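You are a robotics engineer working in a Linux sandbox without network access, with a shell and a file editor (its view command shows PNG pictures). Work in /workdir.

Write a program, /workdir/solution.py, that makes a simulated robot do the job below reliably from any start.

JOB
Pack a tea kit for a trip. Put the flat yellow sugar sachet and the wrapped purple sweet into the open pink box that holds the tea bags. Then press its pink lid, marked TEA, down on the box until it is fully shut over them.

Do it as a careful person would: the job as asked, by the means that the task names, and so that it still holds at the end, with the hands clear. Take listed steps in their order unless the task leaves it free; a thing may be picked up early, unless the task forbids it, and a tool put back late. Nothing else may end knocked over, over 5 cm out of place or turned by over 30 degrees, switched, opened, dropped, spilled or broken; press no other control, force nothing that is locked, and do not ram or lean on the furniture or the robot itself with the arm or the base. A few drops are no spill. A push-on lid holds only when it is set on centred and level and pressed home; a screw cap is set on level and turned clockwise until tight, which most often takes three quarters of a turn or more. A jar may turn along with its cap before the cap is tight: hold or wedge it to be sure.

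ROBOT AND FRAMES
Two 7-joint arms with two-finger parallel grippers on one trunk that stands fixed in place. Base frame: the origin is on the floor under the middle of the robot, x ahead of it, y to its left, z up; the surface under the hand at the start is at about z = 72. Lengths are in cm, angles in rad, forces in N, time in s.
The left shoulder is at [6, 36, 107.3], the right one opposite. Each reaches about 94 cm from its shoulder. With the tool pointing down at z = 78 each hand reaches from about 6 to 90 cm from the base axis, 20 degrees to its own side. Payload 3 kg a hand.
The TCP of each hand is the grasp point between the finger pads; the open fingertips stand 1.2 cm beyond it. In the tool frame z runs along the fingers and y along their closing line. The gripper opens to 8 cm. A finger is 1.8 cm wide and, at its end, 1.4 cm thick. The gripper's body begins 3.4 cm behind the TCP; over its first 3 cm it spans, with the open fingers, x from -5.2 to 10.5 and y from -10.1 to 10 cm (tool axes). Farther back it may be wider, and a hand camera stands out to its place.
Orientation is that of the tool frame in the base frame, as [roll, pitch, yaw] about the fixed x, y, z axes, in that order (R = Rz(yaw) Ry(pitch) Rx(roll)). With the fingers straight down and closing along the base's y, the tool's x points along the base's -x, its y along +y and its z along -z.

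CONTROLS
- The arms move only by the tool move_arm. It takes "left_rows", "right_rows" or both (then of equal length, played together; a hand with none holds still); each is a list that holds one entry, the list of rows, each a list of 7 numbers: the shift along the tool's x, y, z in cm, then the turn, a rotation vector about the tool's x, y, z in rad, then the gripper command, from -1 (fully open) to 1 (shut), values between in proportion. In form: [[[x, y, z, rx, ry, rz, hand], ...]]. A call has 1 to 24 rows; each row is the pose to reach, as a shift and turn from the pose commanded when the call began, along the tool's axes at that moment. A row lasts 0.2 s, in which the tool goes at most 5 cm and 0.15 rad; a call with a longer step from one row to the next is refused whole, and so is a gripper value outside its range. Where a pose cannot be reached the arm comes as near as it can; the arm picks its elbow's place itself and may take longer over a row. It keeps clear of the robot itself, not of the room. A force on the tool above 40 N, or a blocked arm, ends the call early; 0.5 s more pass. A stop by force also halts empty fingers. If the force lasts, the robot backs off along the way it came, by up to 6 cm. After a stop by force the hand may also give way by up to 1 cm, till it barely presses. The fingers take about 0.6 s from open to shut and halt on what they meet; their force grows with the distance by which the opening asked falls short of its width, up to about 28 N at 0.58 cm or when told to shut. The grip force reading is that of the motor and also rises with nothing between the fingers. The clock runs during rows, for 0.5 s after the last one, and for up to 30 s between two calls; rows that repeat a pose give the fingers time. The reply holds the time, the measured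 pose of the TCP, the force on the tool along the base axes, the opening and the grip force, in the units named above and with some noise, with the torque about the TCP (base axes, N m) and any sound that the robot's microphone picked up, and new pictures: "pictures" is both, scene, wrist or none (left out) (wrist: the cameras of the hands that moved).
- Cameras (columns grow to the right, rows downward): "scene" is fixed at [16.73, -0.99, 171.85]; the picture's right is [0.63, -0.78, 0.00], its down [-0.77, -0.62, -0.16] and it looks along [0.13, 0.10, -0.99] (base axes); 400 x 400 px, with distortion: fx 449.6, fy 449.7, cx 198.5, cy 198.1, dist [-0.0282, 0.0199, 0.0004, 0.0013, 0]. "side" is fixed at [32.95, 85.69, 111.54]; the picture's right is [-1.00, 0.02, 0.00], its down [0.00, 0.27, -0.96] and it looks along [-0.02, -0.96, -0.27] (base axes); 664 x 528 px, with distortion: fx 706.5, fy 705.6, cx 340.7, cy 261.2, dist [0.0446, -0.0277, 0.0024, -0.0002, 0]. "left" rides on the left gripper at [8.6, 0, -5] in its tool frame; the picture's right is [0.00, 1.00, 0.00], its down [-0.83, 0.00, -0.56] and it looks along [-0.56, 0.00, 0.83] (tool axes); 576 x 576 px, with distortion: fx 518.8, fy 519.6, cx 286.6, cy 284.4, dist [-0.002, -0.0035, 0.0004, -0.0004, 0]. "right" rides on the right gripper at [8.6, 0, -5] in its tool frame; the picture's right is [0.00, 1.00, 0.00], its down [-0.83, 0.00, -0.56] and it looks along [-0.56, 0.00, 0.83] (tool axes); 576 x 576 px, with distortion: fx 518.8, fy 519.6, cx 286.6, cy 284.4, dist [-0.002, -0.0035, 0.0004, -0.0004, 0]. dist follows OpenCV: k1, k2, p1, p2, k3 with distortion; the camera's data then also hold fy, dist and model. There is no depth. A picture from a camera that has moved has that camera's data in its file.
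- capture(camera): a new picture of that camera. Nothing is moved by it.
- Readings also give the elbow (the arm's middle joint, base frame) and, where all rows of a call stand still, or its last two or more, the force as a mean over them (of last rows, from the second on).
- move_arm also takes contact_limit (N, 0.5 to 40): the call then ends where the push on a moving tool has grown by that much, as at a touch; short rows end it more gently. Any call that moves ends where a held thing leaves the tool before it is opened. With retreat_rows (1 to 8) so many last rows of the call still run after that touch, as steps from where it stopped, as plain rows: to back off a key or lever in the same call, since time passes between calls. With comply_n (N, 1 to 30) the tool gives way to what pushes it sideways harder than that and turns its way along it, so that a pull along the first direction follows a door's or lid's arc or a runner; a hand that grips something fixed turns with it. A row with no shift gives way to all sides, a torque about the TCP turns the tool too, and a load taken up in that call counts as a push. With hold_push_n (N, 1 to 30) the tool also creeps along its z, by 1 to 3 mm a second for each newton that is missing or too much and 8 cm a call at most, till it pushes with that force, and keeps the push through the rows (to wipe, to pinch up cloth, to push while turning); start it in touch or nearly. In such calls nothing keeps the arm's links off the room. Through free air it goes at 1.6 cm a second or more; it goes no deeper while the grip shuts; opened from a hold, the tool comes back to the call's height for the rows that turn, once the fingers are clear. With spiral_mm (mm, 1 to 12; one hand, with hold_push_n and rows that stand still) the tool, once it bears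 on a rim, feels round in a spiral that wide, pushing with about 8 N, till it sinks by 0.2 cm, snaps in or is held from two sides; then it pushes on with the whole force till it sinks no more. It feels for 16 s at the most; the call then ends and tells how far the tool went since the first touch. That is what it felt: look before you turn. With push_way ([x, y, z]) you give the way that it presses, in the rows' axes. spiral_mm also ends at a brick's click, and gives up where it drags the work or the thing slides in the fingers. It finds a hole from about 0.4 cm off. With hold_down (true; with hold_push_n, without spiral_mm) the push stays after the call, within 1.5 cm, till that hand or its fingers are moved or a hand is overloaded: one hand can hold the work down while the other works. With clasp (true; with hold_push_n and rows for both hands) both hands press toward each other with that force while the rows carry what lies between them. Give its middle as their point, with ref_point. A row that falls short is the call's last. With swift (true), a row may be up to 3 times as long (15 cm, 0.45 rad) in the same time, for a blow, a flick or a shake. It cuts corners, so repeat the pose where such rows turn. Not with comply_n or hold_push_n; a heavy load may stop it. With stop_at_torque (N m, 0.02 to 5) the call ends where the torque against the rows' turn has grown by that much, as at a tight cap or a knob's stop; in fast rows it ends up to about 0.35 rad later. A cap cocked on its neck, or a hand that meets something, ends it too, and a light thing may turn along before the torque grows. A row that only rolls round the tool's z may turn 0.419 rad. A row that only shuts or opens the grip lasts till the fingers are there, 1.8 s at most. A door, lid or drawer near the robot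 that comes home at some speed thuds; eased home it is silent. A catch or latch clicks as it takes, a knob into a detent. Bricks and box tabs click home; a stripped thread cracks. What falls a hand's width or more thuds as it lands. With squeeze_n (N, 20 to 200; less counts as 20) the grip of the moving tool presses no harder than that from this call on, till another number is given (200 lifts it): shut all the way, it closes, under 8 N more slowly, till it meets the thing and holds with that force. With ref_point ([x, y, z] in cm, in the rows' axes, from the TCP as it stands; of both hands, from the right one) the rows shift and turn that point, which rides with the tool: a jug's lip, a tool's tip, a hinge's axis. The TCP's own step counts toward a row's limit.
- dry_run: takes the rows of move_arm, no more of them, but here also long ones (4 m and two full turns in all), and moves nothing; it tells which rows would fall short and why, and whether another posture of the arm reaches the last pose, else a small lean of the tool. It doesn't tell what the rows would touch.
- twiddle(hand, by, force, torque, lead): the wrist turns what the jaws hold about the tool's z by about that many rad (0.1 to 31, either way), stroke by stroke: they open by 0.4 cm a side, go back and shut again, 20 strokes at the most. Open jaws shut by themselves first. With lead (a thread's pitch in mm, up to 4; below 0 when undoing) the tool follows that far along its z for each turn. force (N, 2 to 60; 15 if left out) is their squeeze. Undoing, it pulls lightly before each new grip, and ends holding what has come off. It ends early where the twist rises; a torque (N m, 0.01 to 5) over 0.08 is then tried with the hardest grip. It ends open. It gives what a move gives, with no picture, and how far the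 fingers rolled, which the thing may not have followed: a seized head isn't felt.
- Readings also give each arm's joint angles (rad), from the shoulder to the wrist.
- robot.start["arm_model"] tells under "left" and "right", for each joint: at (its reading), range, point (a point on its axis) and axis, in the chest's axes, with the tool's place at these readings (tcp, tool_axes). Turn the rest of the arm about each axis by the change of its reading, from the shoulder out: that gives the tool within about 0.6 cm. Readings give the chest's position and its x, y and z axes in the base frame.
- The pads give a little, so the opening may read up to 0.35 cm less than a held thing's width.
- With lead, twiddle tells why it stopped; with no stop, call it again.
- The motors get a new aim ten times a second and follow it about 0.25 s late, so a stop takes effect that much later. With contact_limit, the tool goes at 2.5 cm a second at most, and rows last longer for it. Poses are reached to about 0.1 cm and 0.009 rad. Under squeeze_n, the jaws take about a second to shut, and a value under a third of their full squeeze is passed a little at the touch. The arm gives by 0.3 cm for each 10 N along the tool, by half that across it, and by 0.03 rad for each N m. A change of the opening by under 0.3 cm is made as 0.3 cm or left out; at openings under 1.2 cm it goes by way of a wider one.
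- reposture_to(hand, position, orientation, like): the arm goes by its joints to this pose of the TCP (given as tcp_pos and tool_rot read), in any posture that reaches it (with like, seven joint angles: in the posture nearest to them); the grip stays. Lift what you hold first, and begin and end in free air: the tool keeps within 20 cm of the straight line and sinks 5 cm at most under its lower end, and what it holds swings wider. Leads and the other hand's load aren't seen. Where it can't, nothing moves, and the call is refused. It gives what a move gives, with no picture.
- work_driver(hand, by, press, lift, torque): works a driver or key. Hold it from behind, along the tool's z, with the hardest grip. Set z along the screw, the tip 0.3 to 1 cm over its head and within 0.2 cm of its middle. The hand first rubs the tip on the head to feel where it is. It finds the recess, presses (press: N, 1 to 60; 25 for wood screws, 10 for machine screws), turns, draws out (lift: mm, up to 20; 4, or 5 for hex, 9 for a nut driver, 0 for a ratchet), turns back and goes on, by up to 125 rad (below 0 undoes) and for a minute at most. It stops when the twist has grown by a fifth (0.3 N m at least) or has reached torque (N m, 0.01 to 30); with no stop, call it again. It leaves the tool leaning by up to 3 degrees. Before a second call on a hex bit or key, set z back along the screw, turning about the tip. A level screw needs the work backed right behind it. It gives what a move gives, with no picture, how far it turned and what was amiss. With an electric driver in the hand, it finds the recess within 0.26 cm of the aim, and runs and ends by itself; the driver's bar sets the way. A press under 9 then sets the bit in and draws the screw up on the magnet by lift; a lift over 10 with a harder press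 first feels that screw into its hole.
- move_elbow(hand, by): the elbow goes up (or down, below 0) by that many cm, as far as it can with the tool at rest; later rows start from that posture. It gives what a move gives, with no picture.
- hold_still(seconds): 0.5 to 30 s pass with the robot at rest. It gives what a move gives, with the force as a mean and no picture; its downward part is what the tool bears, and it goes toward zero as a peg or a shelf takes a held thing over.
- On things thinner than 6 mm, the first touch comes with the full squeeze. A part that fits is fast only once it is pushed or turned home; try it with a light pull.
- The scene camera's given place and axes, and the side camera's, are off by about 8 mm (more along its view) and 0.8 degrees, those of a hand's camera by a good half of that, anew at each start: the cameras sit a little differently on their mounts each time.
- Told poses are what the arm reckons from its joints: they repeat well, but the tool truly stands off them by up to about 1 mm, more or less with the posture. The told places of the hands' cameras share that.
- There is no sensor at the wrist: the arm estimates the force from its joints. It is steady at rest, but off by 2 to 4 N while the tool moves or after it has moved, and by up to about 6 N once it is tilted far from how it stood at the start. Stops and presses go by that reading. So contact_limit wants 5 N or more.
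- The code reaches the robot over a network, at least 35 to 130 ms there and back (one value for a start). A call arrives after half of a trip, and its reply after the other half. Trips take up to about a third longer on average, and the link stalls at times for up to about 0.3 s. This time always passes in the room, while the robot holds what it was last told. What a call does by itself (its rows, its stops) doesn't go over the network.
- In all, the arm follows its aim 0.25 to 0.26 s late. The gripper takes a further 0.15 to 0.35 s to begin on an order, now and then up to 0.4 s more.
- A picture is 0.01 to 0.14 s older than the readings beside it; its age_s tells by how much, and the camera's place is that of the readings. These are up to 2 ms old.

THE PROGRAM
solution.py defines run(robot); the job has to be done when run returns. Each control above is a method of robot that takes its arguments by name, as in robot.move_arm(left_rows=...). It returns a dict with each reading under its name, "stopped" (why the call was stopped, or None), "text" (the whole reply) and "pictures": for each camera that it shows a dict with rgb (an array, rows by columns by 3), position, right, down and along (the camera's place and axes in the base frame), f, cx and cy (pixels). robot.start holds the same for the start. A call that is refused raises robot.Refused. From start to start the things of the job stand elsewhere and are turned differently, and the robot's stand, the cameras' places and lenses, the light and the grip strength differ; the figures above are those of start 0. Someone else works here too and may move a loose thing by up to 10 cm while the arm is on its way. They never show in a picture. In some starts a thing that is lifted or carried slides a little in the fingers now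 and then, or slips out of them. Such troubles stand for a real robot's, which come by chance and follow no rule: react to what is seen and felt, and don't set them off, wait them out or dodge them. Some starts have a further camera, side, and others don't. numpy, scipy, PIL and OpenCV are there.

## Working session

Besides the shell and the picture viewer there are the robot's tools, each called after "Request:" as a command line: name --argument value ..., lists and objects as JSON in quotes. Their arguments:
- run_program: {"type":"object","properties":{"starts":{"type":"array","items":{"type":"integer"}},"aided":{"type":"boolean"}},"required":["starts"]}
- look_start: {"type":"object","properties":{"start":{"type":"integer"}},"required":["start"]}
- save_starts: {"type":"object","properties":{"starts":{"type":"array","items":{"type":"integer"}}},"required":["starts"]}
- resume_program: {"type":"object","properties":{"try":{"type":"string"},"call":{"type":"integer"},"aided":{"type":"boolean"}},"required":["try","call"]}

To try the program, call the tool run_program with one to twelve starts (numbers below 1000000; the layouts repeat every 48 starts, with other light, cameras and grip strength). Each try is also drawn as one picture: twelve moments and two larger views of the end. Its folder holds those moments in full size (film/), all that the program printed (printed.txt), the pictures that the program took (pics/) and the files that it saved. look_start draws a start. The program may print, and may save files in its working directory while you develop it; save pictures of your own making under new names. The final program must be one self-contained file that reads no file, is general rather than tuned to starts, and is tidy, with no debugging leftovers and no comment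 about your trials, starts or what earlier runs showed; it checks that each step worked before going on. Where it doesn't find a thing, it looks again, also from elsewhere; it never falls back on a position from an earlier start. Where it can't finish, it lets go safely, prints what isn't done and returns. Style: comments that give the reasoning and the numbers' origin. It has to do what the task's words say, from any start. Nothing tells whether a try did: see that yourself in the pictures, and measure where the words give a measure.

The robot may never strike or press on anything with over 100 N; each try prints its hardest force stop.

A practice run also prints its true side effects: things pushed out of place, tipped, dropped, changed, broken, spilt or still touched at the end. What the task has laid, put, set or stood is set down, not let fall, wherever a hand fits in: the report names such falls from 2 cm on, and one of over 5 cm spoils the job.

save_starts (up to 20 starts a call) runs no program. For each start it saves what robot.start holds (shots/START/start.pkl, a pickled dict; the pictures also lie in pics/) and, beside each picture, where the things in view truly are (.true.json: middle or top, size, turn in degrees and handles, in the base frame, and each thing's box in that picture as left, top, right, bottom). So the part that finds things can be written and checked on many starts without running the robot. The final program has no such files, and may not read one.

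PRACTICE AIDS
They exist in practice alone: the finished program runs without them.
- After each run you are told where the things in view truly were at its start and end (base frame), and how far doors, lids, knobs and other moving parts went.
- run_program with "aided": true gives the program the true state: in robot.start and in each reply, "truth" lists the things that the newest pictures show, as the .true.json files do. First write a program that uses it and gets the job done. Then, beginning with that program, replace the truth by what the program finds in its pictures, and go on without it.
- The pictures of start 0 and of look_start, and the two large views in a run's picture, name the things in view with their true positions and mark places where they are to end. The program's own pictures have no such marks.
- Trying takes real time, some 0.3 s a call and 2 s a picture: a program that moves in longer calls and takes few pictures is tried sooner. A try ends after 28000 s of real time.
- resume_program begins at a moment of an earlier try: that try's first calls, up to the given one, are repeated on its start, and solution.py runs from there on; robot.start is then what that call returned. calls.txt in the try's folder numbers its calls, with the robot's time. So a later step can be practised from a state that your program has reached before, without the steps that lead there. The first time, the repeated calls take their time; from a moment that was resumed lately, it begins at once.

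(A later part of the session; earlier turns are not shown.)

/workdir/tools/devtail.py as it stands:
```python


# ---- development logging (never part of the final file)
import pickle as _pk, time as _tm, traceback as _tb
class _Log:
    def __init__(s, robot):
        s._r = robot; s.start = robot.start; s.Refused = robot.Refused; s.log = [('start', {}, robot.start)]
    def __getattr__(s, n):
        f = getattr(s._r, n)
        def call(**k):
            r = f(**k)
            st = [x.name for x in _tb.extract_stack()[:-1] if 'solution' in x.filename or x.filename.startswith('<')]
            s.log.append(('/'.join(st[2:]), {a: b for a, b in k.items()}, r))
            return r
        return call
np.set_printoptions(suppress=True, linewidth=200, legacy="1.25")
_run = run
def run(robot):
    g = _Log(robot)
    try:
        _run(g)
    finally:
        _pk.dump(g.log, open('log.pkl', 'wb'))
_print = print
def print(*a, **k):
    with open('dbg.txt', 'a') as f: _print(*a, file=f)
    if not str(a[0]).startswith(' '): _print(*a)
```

View /workdir/tmp/a.png

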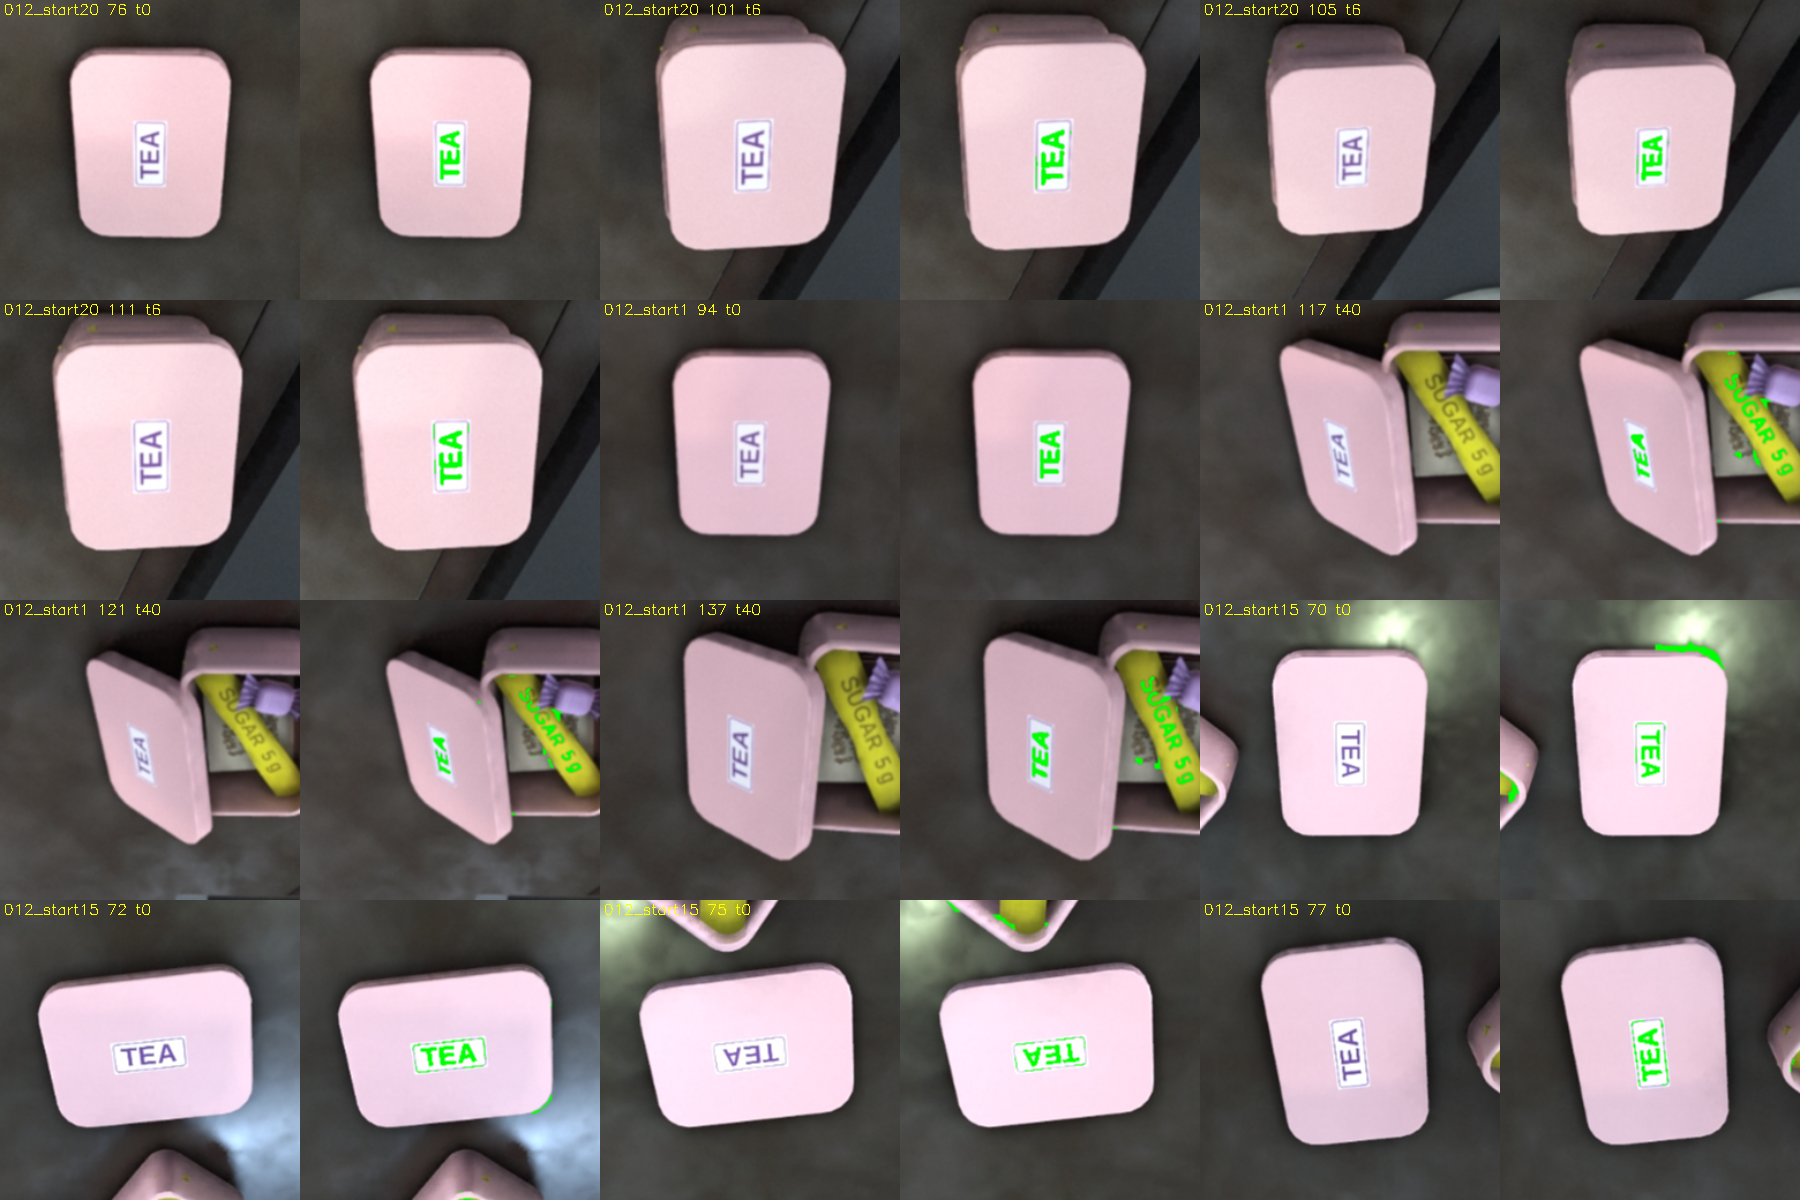

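```bash
cd /workdir && ls && cat tools/build.sh && wc -l src/*.py && cat src/a_head.py && cat src/b_vision.py
```

```text
__pycache__
pics
runs
shots
solution.py
src
start0
tmp
tools
#!/bin/bash
# usage: build.sh [final | extra.py ...]
cd /workdir
cat src/[a-z]_*.py > solution.py
if [ "$1" != final ]; then cat "$@" tools/devtail.py >> solution.py; fi
python3 -m py_compile solution.py && wc -l solution.py
   93 src/a_head.py
  341 src/b_vision.py
  139 src/c_arm.py
  352 src/d_job.py
  925 total
"""Pack the tea kit: sugar sachet and sweet into the open tea box, then shut its lid.

The scene camera only says roughly where things are. Everything that needs
precision is measured with a hand camera, whose mounting error is first
calibrated on the tea box. The lid has about 1 mm of play on the box, so a
held thing and the box are measured in one and the same picture just before
they meet. Lengths are in cm, angles in rad, forces in N.
"""
from functools import cached_property

import cv2
import numpy as np
from scipy import ndimage
from scipy.spatial.transform import Rotation

SACHET, SWEET, LID, BOX, SHUT_BOX = "sachet", "sweet", "lid", "tea box", "shut box"

TABLE = 72.0            # from the task
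RIM = 4.6               # the box's height
LID_HEIGHT = 1.1
SHUT_HEIGHT = 5.0       # the lid's skirt reaches 0.7 down over the rim


# ------------------------------------------------------------------ geometry

def pose(position, rotation):
    result = np.eye(4)
    result[:3, :3], result[:3, 3] = rotation, position
    return result


def upright(x, y, z, yaw):
    return pose([x, y, z], Rotation.from_euler("z", yaw).as_matrix())


def offset(step):
    """The pose for a shift and a rotation vector, six numbers in all."""
    return pose(step[:3], Rotation.from_rotvec(step[3:]).as_matrix())


def step_of(transform):
    return np.r_[transform[:3, 3], Rotation.from_matrix(transform[:3, :3]).as_rotvec()]


def apply(transform, points):
    return points @ transform[:3, :3].T + transform[:3, 3]


def at_height(transform, z):
    return pose([*transform[:2, 3], z], transform[:3, :3])


def apart(first, second):
    return np.linalg.norm(first[:2, 3] - second[:2, 3])


def tilt_of(transform):
    return np.arccos(np.clip(transform[2, 2], -1, 1))


def yaw_of(transform):
    return np.arctan2(transform[1, 0], transform[0, 0])


def wrap(angle, period=2 * np.pi):
    return (angle + period / 2) % period - period / 2


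def ring(length, width, radius, z, facets=6):
    """A rectangle with rounded corners, level at height z."""
    points = []
    for quarter, (sx, sy) in enumerate(((1, 1), (-1, 1), (-1, -1), (1, -1))):
        for angle in (quarter + np.linspace(0, 1, facets + 1)) * np.pi / 2:
            points.append([sx * (length / 2 - radius) + radius * np.cos(angle),
                           sy * (width / 2 - radius) + radius * np.sin(angle), z])
    return np.array(points)


# Convex outlines, measured in close-up pictures. Each thing's origin is the
# middle of its underside and its x runs along its length.
BOX_RIM = ring(9.2, 6.6, 1.2, RIM - 0.03)
BOX_FOOT = ring(9.2, 6.6, 1.2, 0.6)             # below this the wall curves inward
LID_TOP = ring(10.06, 7.44, 1.5, LID_HEIGHT - 0.1, 4)       # its edge is chamfered
LID_SHAPE = np.vstack([ring(10.06, 7.44, 1.5, 0.0, 4), LID_TOP])
SHAPES = {
    BOX: np.vstack([BOX_FOOT, BOX_RIM]),
    LID: LID_SHAPE,
    SHUT_BOX: np.vstack([BOX_FOOT, LID_SHAPE + [0, 0, SHUT_HEIGHT - LID_HEIGHT]]),
    SACHET: np.vstack([ring(10.0, 1.8, 0.0, 0.2, 0), ring(10.0, 1.8, 0.0, 0.45, 0)]),
    SWEET: np.vstack([ring(3.6, 2.0, 0.0, 0.55, 0), ring(1.8, 1.6, 0.0, 1.1, 0)]),
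}


# -------------------------------------------------------------------- vision

def sample(image, pixels, outside=0.0):
    return ndimage.map_coordinates(image.astype(np.float32), [pixels[..., 1], pixels[..., 0]],
                                   order=1, cval=outside)


class Shot:
    """One picture, its camera, and the colour masks drawn from it."""

    def __init__(self, picture, camera=None):
        self.rgb = np.asarray(picture["rgb"], np.float32)
        axes = np.column_stack([picture["right"], picture["down"], picture["along"]])
        told = pose(picture["position"], Rotation.from_matrix(axes).as_matrix())
        self.camera = told if camera is None else camera
        self.focal = np.array([picture["f"], picture.get("fy", picture["f"])], float)
        self.centre = np.array([picture["cx"], picture["cy"]], float)
        self.dist = np.array(picture.get("dist", np.zeros(5)), float)
        self.hidden = np.zeros(self.rgb.shape[:2], bool)        # covered by something in the hand

    def project(self, points):
        local = (points - self.camera[:3, 3]) @ self.camera[:3, :3]
        depth = np.maximum(local[..., 2], 0.1)
        x, y = (np.clip(local[..., i] / depth, -1.5, 1.5) for i in (0, 1))
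        k1, k2, p1, p2, k3 = self.dist
        r2 = x * x + y * y
        scale = 1 + r2 * (k1 + r2 * (k2 + r2 * k3))
        return np.stack([x * scale + 2 * p1 * x * y + p2 * (r2 + 2 * x * x),
                         y * scale + 2 * p2 * x * y + p1 * (r2 + 2 * y * y)], -1) * self.focal + self.centre

    def on_level(self, pixels, z):
        """Where the rays through these pixels meet the level plane at height z."""
        plain = (np.asarray(pixels, float).reshape(-1, 1, 2) - self.centre) / self.focal
        plain = cv2.undistortPoints(plain, np.eye(3), self.dist)[:, 0]
        rays = np.c_[plain, np.ones(len(plain))] @ self.camera[:3, :3].T
        return self.camera[:3, 3] + rays * ((z - self.camera[2, 3]) / np.minimum(rays[:, 2:], -0.05))

    def pixels_per_cm(self, point):
        return self.focal[0] / np.linalg.norm(point - self.camera[:3, 3])

    def holds(self, pixels, border=0):
        size = np.array(self.rgb.shape[1::-1])
        return ((pixels >= border) & (pixels <= size - 1 - border)).all(-1)

    def region(self, points):
        """The part of the picture that the convex hull of these points covers."""
        mask = np.zeros(self.rgb.shape[:2], np.uint8)
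        cv2.fillConvexPoly(mask, cv2.convexHull(self.project(points).round().astype(np.int32)), 1)
        return mask > 0

    @cached_property
    def tones(self):
        """ln(red/green), ln(blue/green), and brightness as a multiple of the table's.

        Ratios do not depend on exposure or shade. The table is the darker part
        of what is not pink, so that part gives its brightness and the camera's
        colour cast; as sheen tints it too, only 70 % of the cast is taken out.
        """
        smooth = cv2.GaussianBlur(self.rgb, (0, 0), 0.8) + 4
        value = smooth.max(2)
        red, blue = np.log(smooth[..., 0] / smooth[..., 1]), np.log(smooth[..., 2] / smooth[..., 1])
        dark = np.percentile(value, 20)
        table = value < 1.25 * dark
        red = red - 0.7 * (np.median(red[table]) - 0.03)
        blue = blue - 0.7 * (np.median(blue[table]) + 0.06)
        return red, blue, value / np.percentile(value[table | (red + blue < 0.11)], 25)

    @cached_property
    def rosy(self):
        """Pink in hue, however dark: shaded walls, but also their mirror image in the table."""
        red, blue, _ = self.tones
        return (red > 0.06) & (red + blue > 0.11) & (blue > -0.05) & (blue < red + 0.04)

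    @cached_property
    def masks(self):
        """Typical (red, blue) tones: pink (0.17, 0.06), purple (0.11, 0.31), yellow
        (0, -1.3); the table (0.04, -0.06), cups (-0.07, 0), the sponge's foam (0.1, -0.6).
        """
        red, blue, light = self.tones
        pink = self.rosy & (light > 1.6)
        purple = (red > 0.0) & (blue > 0.17) & (blue > red + 0.07) & (light > 1.4)
        yellow = (abs(red) < 0.16) & (blue < -0.8) & (light > 1.1)
        return {BOX: pink, LID: pink, SHUT_BOX: pink, SWEET: purple, SACHET: yellow}

    @cached_property
    def pink_solids(self):
        """Pink things as filled areas: labels and the box's inside count too."""
        closed = cv2.morphologyEx((self.masks[BOX] & ~self.hidden).astype(np.uint8), cv2.MORPH_CLOSE, np.ones((5, 5)))
        return ndimage.binary_fill_holes(closed)

    def silhouette(self, name, where, spacing):
        """Points of a shape (its own frame) on its outline in the picture, and outward normals."""
        shape = SHAPES[name]
        pixels = self.project(apply(where, shape))
        first = cv2.convexHull(pixels.astype(np.float32), returnPoints=False)[:, 0]
        second = np.roll(first, -1)
        sides = pixels[second] - pixels[first]
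        lengths = np.linalg.norm(sides, axis=1) + 1e-9
        ends = np.cumsum(lengths)
        along = np.arange(spacing / 2, ends[-1], spacing)
        side = np.searchsorted(ends, along)
        left = ((ends[side] - along) / lengths[side])[:, None]
        normals = np.c_[sides[side, 1], -sides[side, 0]] / lengths[side, None]
        return shape[first[side]] * left + shape[second[side]] * (1 - left), normals

    def edges(self, name, where, reach):
        """Look up to reach pixels across a pink shape's outline for its true edge.

        That is the steepest drop in brightness from something rosy to something
        not pink. Drops are compared as ratios, so the shaded foot of a wall wins
        over a crease higher up. Returns outline points, their normals, the edge
        pixels, and how many points were in view.
        """
        points, normals = self.silhouette(name, where, 5.0)
        pixels = self.project(apply(where, points))
        seen = self.holds(pixels, 8) & (sample(self.hidden, pixels) == 0)
        points, normals, pixels = points[seen], normals[seen], pixels[seen]
        across = np.arange(-reach - 1.5, reach + 1.6, 0.5)

        def profile(image, shift):
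            return sample(image, pixels[:, None] + normals[:, None] * (across + shift)[:, None], np.nan)

        bright = cv2.GaussianBlur(self.rgb[..., 0], (0, 0), 0.7) + 4
        before, after = profile(bright, -1), profile(bright, 1)
        drop = np.nan_to_num(before - after)
        valid = ((np.fmax(profile(self.rosy, -2), profile(self.rosy, -6)) > 0.5) & (drop > 6)
                 & (profile(self.tones[2], -3) > 1.0) & (profile(self.masks[name], 5) < 0.5))
        merit = np.where(valid, drop / np.nan_to_num(before + after, nan=1.0), 0)[:, 3:-3]
        window = merit.argmax(1)[:, None] + np.arange(7)
        weight = np.take_along_axis(drop, window, 1)
        weight = np.maximum(weight - weight.max(1, keepdims=True) / 2, 1e-9)
        found = pixels + normals * ((weight * across[window]).sum(1) / weight.sum(1))[:, None]
        good = merit.any(1)
        return points[good], normals[good], found[good], len(points)


def fit_edges(name, shots, placing, spread, reaches):
    """Adjust some numbers until a shape's outline lies on the edges in the shots.

    placing(numbers, shot) gives the shape's pose; the numbers start at zero and
    are expected within spread of it. Returns them and, for each shot, the share
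    of the outline in view that has an edge within 1.5 pixels.
    """
    spread = np.asarray(spread, float)
    numbers = np.zeros(len(spread))

    def gaps(trial):
        return [((shot.project(apply(placing(trial, shot), points)) - found) * normals).sum(1)
                for shot, (points, normals, found, _) in zip(shots, edges)]

    for reach in reaches:
        edges = [shot.edges(name, placing(numbers, shot), reach) for shot in shots]
        for _ in range(4):
            gap = np.concatenate(gaps(numbers))
            slope = np.column_stack([(np.concatenate(gaps(numbers + nudge)) - gap) / 1e-4
                                     for nudge in 1e-4 * np.eye(len(numbers))])
            # Cauchy weights: edges of other things nearby must not pull.
            weight = 1 / (1 + (gap / max(0.7, reach / 4)) ** 2)
            numbers = numbers - np.linalg.solve(slope.T @ (slope * weight[:, None]) + np.diag(spread ** -2),
                                                slope.T @ (gap * weight) + numbers / spread ** 2)
    return numbers, [(abs(gap) < 1.5).sum() / max(edge[3], 30) for gap, edge in zip(gaps(numbers), edges)]


# How far a pose may give in a fit: x, y, z, then turns about them. A thing on
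# the table is level, but the arm's told pose is off by up to 1 mm.
STANDING = (2, 2, 0.02, 0.001, 0.001, 0.5)
ROUGHLY_STANDING = (2, 2, 0.15, 0.002, 0.002, 0.5)
IN_HAND = (1, 0.1, 0.2, 0.01, 0.1, 0.02)


def fit(name, shot, guess, spread=STANDING, reaches=(24, 12, 6, 3, 2)):
    numbers, (support,) = fit_edges(name, [shot], lambda step, _: guess @ offset(step), spread, reaches)
    return guess @ offset(numbers), support


def best_match(name, shot, seed):
    """The place and turn near seed at which a pink shape best bounds a pink area."""
    solid = shot.pink_solids.astype(np.float32)
    scale = shot.pixels_per_cm(seed)
    grid = np.arange(-3, 3.1, 0.3)
    shifts = np.array([[x, y, 0] for x in grid for y in grid])
    best = (-np.inf, None)
    for yaw in np.radians(np.arange(0, 180, 7.5)):
        where = upright(seed[0], seed[1], TABLE, yaw)
        points, normals = shot.silhouette(name, where, 0.8 * scale)
        pixels = shot.project(apply(where, points) + shifts[:, None])
        across = normals * max(0.3 * scale, 1.5)
        score = (sample(solid, pixels - across, 0.5) - sample(solid, pixels + across, 0.5)).mean(1)
        if score.max() > best[0]:
            best = (score.max(), upright(*(where[:3, 3] + shifts[score.argmax()]), yaw))
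    return best


def spot_pink(name, shot):
    """Poses that the open box or the loose lid may have, the likeliest first."""
    depth = cv2.distanceTransform(np.pad(shot.pink_solids, 1).astype(np.uint8), cv2.DIST_L2, 5)[1:-1, 1:-1]
    found = []
    for _ in range(6):
        row, column = np.unravel_index(depth.argmax(), depth.shape)
        seed = shot.on_level([column, row], TABLE + (0.5 if name == LID else RIM / 2))[0]
        scale = shot.pixels_per_cm(seed)
        if depth[row, column] < 1.2 * scale:
            break
        score, where = best_match(name, shot, seed)
        cv2.circle(depth, (int(column), int(row)), int(4 * scale), 0, -1)
        depth[shot.region(apply(where, SHAPES[name]))] = 0
        # A lid is pink but for its label (7 % of it); the box shows its tea bags.
        top = shot.region(apply(where, LID_TOP if name == LID else BOX_RIM))
        hollow = (top & ~shot.masks[name]).sum() / max(top.sum(), 1)
        if score > 0.3 and (hollow > 0.22) == (name == BOX):
            rival = best_match(SHUT_BOX, shot, seed)[0] if name == LID else 0.0
            found.append((score - max(rival - score, 0.0) * 3, where))
    return [where for _, where in sorted(found, key=lambda entry: -entry[0])]


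def spot_small(name, shot, base=TABLE):
    """Poses that the sachet or the sweet may have, the best match in size first."""
    length, width, area, height = (10.0, 1.8, 17.0, 0.35) if name == SACHET else (3.6, 2.0, 6.0, 0.6)
    mask = cv2.morphologyEx(shot.masks[name].astype(np.uint8), cv2.MORPH_CLOSE, np.ones((3, 3)))
    found = []
    for contour in cv2.findContours(mask, cv2.RETR_EXTERNAL, cv2.CHAIN_APPROX_NONE)[0]:
        if len(contour) < 12:
            continue
        outline = shot.on_level(contour[:, 0], base + height)[:, :2].astype(np.float32)
        moments = cv2.moments(outline)
        if not 0.2 * area < moments["m00"] < 2.0 * area or on_label(shot, contour[:, 0]):
            continue
        yaw = 0.5 * np.arctan2(2 * moments["mu11"], moments["mu20"] - moments["mu02"])
        axes = np.array([[np.cos(yaw), np.sin(yaw)], [-np.sin(yaw), np.cos(yaw)]])
        low, high = (outline @ axes.T).min(0), (outline @ axes.T).max(0)
        misfit = abs(np.log((high - low) / [length, width])).sum()
        if misfit < 1.2:
            found.append((misfit, upright(*((low + high) / 2 @ axes), base, yaw)))
    return [where for _, where in sorted(found, key=lambda entry: entry[0])]


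def on_label(shot, contour):
    """The labels' print is purple too, but unlike the sweet it has white all round it."""
    middle = contour.mean(0)
    around = middle + (contour - middle) * 1.3
    return np.median(sample(shot.tones[2], around)) > 1.2 * np.median(sample(shot.tones[2], contour.astype(float))) + 0.8


def spot(name, shot):
    return spot_pink(name, shot) if name in (BOX, LID) else spot_small(name, shot)


def measure(name, shot, guess):
    """The pose of the thing on the table that a hand camera shows nearest to guess, or None."""
    found = spot(name, shot)
    if name in (BOX, LID):
        # The shut sugar box has the same lid, but 4 cm higher up it looks too big to fit.
        fits = [fit(name, shot, where, ROUGHLY_STANDING) for where in found]
        found = [where for where, support in fits if support > 0.7 and abs(where[2, 3] - TABLE) < 1.5]
    if not found:
        return None
    best = min(found, key=lambda where: apart(where, guess))
    return upright(*best[:2, 3], TABLE, yaw_of(guess) + wrap(yaw_of(best) - yaw_of(guess), np.pi))


def between_fingers(name, shot, hand, depth):
    """The pose, in the hand's frame, of the sachet or the sweet that it holds; None if it is gone.

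    Only the end toward the camera is in clear view. It is 1.9 wide on both,
    so it looks too narrow if the thing lies farther down than the given depth.
    """
    half_length, height = (5.0, 0.3) if name == SACHET else (1.8, 0.55)
    parts, _ = ndimage.label(ndimage.binary_closing(shot.masks[name], iterations=2))
    gap = shot.region(apply(hand, ring(2.0, 1.0, 0.0, height - depth, 0) + [0.5, 0, 0]))
    counts = np.bincount(parts[gap], minlength=2)[1:]
    if counts.max() < 0.25 * gap.sum():
        return None
    rows, columns = np.nonzero(parts == counts.argmax() + 1)
    points = apply(np.linalg.inv(hand), shot.on_level(np.c_[columns, rows], hand[2, 3] - depth + height))
    farthest = np.percentile(points[:, 0], 99.9)
    across = np.percentile(points[points[:, 0] > farthest - 0.8, 1], [0.1, 99.9])
    scale = 1.9 / max(across[1] - across[0], 0.1)
    print("   held", name, round(farthest, 2), across.round(2), round(scale, 3))  #DBG
    if not 0.75 < scale < 1.35:
        return None
    yaw = np.arctan2(across.mean(), farthest) if name == SACHET else 0.0
    return upright(0, 0, -depth, yaw) @ upright(farthest - half_length, 0, 0, 0)


def lies_inside(name, shot, box):
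    """Whether a thing shows within the box's opening and nowhere covers its rim."""
    opening = shot.region(apply(box, ring(8.6, 6.0, 0.9, RIM)))
    rim = shot.region(apply(box, ring(9.4, 6.8, 1.3, RIM))) & ~shot.region(apply(box, ring(8.9, 6.3, 1.05, RIM)))
    pixel_area = shot.pixels_per_cm(box[:3, 3] + [0, 0, RIM]) ** -2
    within, over = ((shot.masks[name] & part).sum() * pixel_area for part in (opening, rim))
    print("   inside", name, round(within, 2), round(over, 3))  #DBG
    return within > (4.0 if name == SACHET else 1.0) and over < 0.05




class Surroundings:
    """How far each spot round a thing lies from whatever could be in the hand's way.

    A point in space is free if some view shows bare table through it. Views
    from four sides thus carve out the neighbours' true outlines, and get rid of
    the glare on the table, which moves with the camera.
    """

    CELL, REACH = 0.2, 25.0

    def __init__(self, name, where, shots):
        ticks = np.arange(-self.REACH, self.REACH, self.CELL)
        self.spots = np.dstack(np.meshgrid(ticks, ticks)) + where[:2, 3]
        bare, low = [], []
        for shot in shots:
            itself = ndimage.binary_dilation(shot.region(apply(where, SHAPES[name])), iterations=8)
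            light = shot.tones[2]
            bare.append(itself | ~(shot.pink_solids | (light > 2.2) | (shot.rosy & (light > 1.2))
                                   | shot.masks[SACHET] | shot.masks[SWEET]))
            small = shot.pink_solids | shot.rosy | shot.masks[SACHET] | shot.masks[SWEET]
            low.append(bare[-1] | ndimage.binary_dilation(small, iterations=3))
        # Everything bars the fingers, but the hand's body passes over the boxes.
        self.to_any = self.distances(self.free(shots, bare, 0.6) & self.free(shots, bare, RIM - 0.2))
        self.to_tall = self.distances(self.free(shots, low, SHUT_HEIGHT + 0.3))

    def free(self, shots, masks, height):
        points = np.dstack([self.spots, np.full(self.spots.shape[:2], TABLE + height)])
        return np.any([sample(mask, shot.project(points)) > 0.5 for shot, mask in zip(shots, masks)], 0)

    def distances(self, free):
        """Negative inside things. Specks thinner than a cup's handle are noise."""
        taken = ndimage.binary_opening(~free, np.ones((3, 3)))
        return (ndimage.distance_transform_edt(~taken) - ndimage.distance_transform_edt(taken)) * self.CELL

    def clearance(self, hand, opening):
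        """The least gap to a neighbour, for a hand lowered to the table at this pose."""
        def least(distances, x_from, x_to, y_from, y_to):
            part = np.mgrid[x_from:x_to:30j, y_from:y_to:30j, 0:0:1j].reshape(3, -1).T
            cells = (apply(hand, part)[:, :2] - self.spots[0, 0]) / self.CELL
            return sample(distances, cells).min()

        inner, outer = opening / 2, opening / 2 + 2.6       # a finger thickens to 2.6 at its root
        return min(least(self.to_any, -1.0, 1.0, inner, outer), least(self.to_any, -1.0, 1.0, -outer, -inner),
                   least(self.to_tall, -2.6, 2.6, -10.1, 10.1),         # the body
                   least(self.to_tall, -5.2, 10.5, -1.7, 1.7))          # the camera on its stalk
```

```bash
cd /workdir && cat src/c_arm.py
```

```text
# ---------------------------------------------------------------------- arms

FINGERS_DOWN = np.diag([1.0, -1.0, -1.0, 1.0])      # turns an upright frame into the tool's
FINGERTIP = 1.2                 # beyond the TCP
WIDE_OPEN = 8.0
CRUISE = TABLE + 14.0           # an empty hand passes 5 cm over the cups
# The TCP's level distance from the shoulder, fingers down: the elbow meets its
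# stop at 29 and the arm is stretched out at 79.
NEAREST, FARTHEST = 31.0, 77.0
TOUCH = 6.0                     # the force reading is off by up to 4 N in motion


class Setback(Exception):
    """A step did not work out; the job looks again and repeats it."""


class Arm:
    """One arm. Its poses are upright frames at the TCP, with x toward the hand camera."""

    def __init__(self, robot, side):
        self.robot, self.side, self.reply = robot, side, robot.start
        self.sign = 1.0 if side == "left" else -1.0
        self.shoulder = np.array([6.0, 36.0 * self.sign])
        self.opening = WIDE_OPEN
        # The camera's pose on the hand. Its told place and the hand's differ by
        # up to 2 mm as the wrist turns, so it is read once and then calibrated.
        self.mount = np.linalg.inv(self.at) @ Shot(robot.start["pictures"][side]).camera
        self.calibrated = False
        self.snapped = False        # whether the microphone has heard a lid snap home

    def reading(self, name):
        return np.asarray(self.reply[f"{self.side}_{name}"], float)

    @property
    def at(self):
        turn = Rotation.from_euler("xyz", self.reading("tool_rot"))
        return pose(self.reading("tcp_pos"), turn.as_matrix()) @ FINGERS_DOWN

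    def polar(self, where):
        """Distance and heading from the shoulder, height, and the wrist's twist.

        The twist counts from the middle of the last joint's range of +-2.87.
        """
        away = where[:2, 3] - self.shoulder
        heading = np.arctan2(away[1], away[0])
        twist = wrap(yaw_of(where) - np.pi - heading + self.sign * np.pi / 4)
        return np.array([np.linalg.norm(away), heading, where[2, 3], twist])

    def from_polar(self, distance, heading, z, twist):
        x, y = self.shoulder + distance * np.array([np.cos(heading), np.sin(heading)])
        return upright(x, y, z, twist + np.pi + heading - self.sign * np.pi / 4)

    def room(self, spots):
        """How far spots (x, y) lie inside the ring that this arm works well in."""
        distance = np.linalg.norm(spots - self.shoulder, axis=-1)
        return np.minimum(distance - NEAREST, FARTHEST - distance)

    def within_ring(self, where):
        distance, *rest = self.polar(where)
        return self.from_polar(np.clip(distance, NEAREST, FARTHEST), *rest)

    def easier_way(self, where):
        """All the things look the same after half a turn: pick the way that twists the wrist less."""
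        return where if abs(self.polar(where)[3]) <= np.pi / 2 else where @ upright(0, 0, 0, np.pi)

    def above(self, where, z, back=0.0):
        """A pose over a place, turned like it, drawn back toward the camera's side, within the ring."""
        return self.within_ring(self.easier_way(at_height(where, z)) @ upright(back, 0, 0, 0))

    def follow(self, path, **options):
        """Pass through these poses, one a row. Returns why the robot stopped early, or None."""
        grip = float(np.clip(1 - 2 * self.opening / WIDE_OPEN, -1, 1))
        for first in range(0, len(path), 24):
            to_tool = np.linalg.inv(self.at @ FINGERS_DOWN)
            rows = [[*map(float, step_of(to_tool @ where @ FINGERS_DOWN)), grip]
                    for where in path[first:first + 24]]
            self.reply = self.robot.move_arm(**{f"{self.side}_rows": [rows]}, **options)
            self.snapped |= "snap" in self.reply["text"]
            if self.reply["stopped"]:
                return self.reply["stopped"]
        return None

    def line(self, goal, step=3.0):
        start = self.at
        change = step_of(np.linalg.inv(start) @ goal)
        count = int(max(np.linalg.norm(change[:3]) / step, np.linalg.norm(change[3:]) / 0.12)) + 1
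        return [start @ offset(change * (k + 1) / count) for k in range(count)]

    def move(self, goal, step=3.0, **options):
        stopped = self.follow(self.line(goal, step), **options)
        if stopped:
            raise Setback(f"the {self.side} arm was stopped: {stopped}")

    def settle(self, goal, within=0.04):
        """Friction leaves the arm up to 1 mm off after each move, so it corrects until it is there."""
        for _ in range(6):
            if abs(step_of(np.linalg.inv(self.at) @ goal) * [1, 1, 0.5, 6, 6, 6]).max() < within:
                return
            self.move(goal)

    def feel(self, z, step, force=TOUCH):
        """Creep down toward height z; tells whether a touch ended that."""
        return self.follow(self.line(at_height(self.at, z), step), contact_limit=force) is not None

    def rise_to(self, z, step=3.0):
        self.move(at_height(self.at, z), step)

    def travel(self, goal, height=CRUISE):
        """Up, across and down. The way across swings round the shoulder, so it stays in the ring."""
        if self.at[2, 3] < height - 0.5:
            self.rise_to(height)
        start, end = self.polar(self.at), self.polar(goal)
        end[2] = max(end[2], height)
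        change = end - start
        length = np.linalg.norm([change[0], change[1] * max(start[0], end[0]), change[2]])
        count = int(max(length / 4.0, abs(change[1] + change[3]) / 0.12)) + 1
        stopped = self.follow([self.from_polar(*(start + change * (k + 1) / count)) for k in range(count)])
        if stopped:
            raise Setback(f"the {self.side} arm was stopped: {stopped}")
        if abs(step_of(np.linalg.inv(self.at) @ goal) / [1, 1, 1, 0.1, 0.1, 0.1]).max() > 0.3:
            self.move(goal)

    def park(self):
        """Out to the arm's own side and high: clear of the other arm and of the scene camera's view."""
        goal = self.from_polar(42.0, 0.6 * self.sign, TABLE + 30.0, self.sign * np.pi / 4)
        if np.linalg.norm(goal[:3, 3] - self.at[:3, 3]) > 1.0:
            self.travel(goal, goal[2, 3])

    def grip(self, opening, **options):
        self.opening = opening
        self.move(self.at, **options)
        return float(self.reading("grip_width"))

    def look(self):
        """A picture from the hand camera. The row at rest keeps it from being older than the pose."""
        self.move(self.at, pictures="wrist")
        return Shot(self.reply["pictures"][self.side], self.at @ self.mount)
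```

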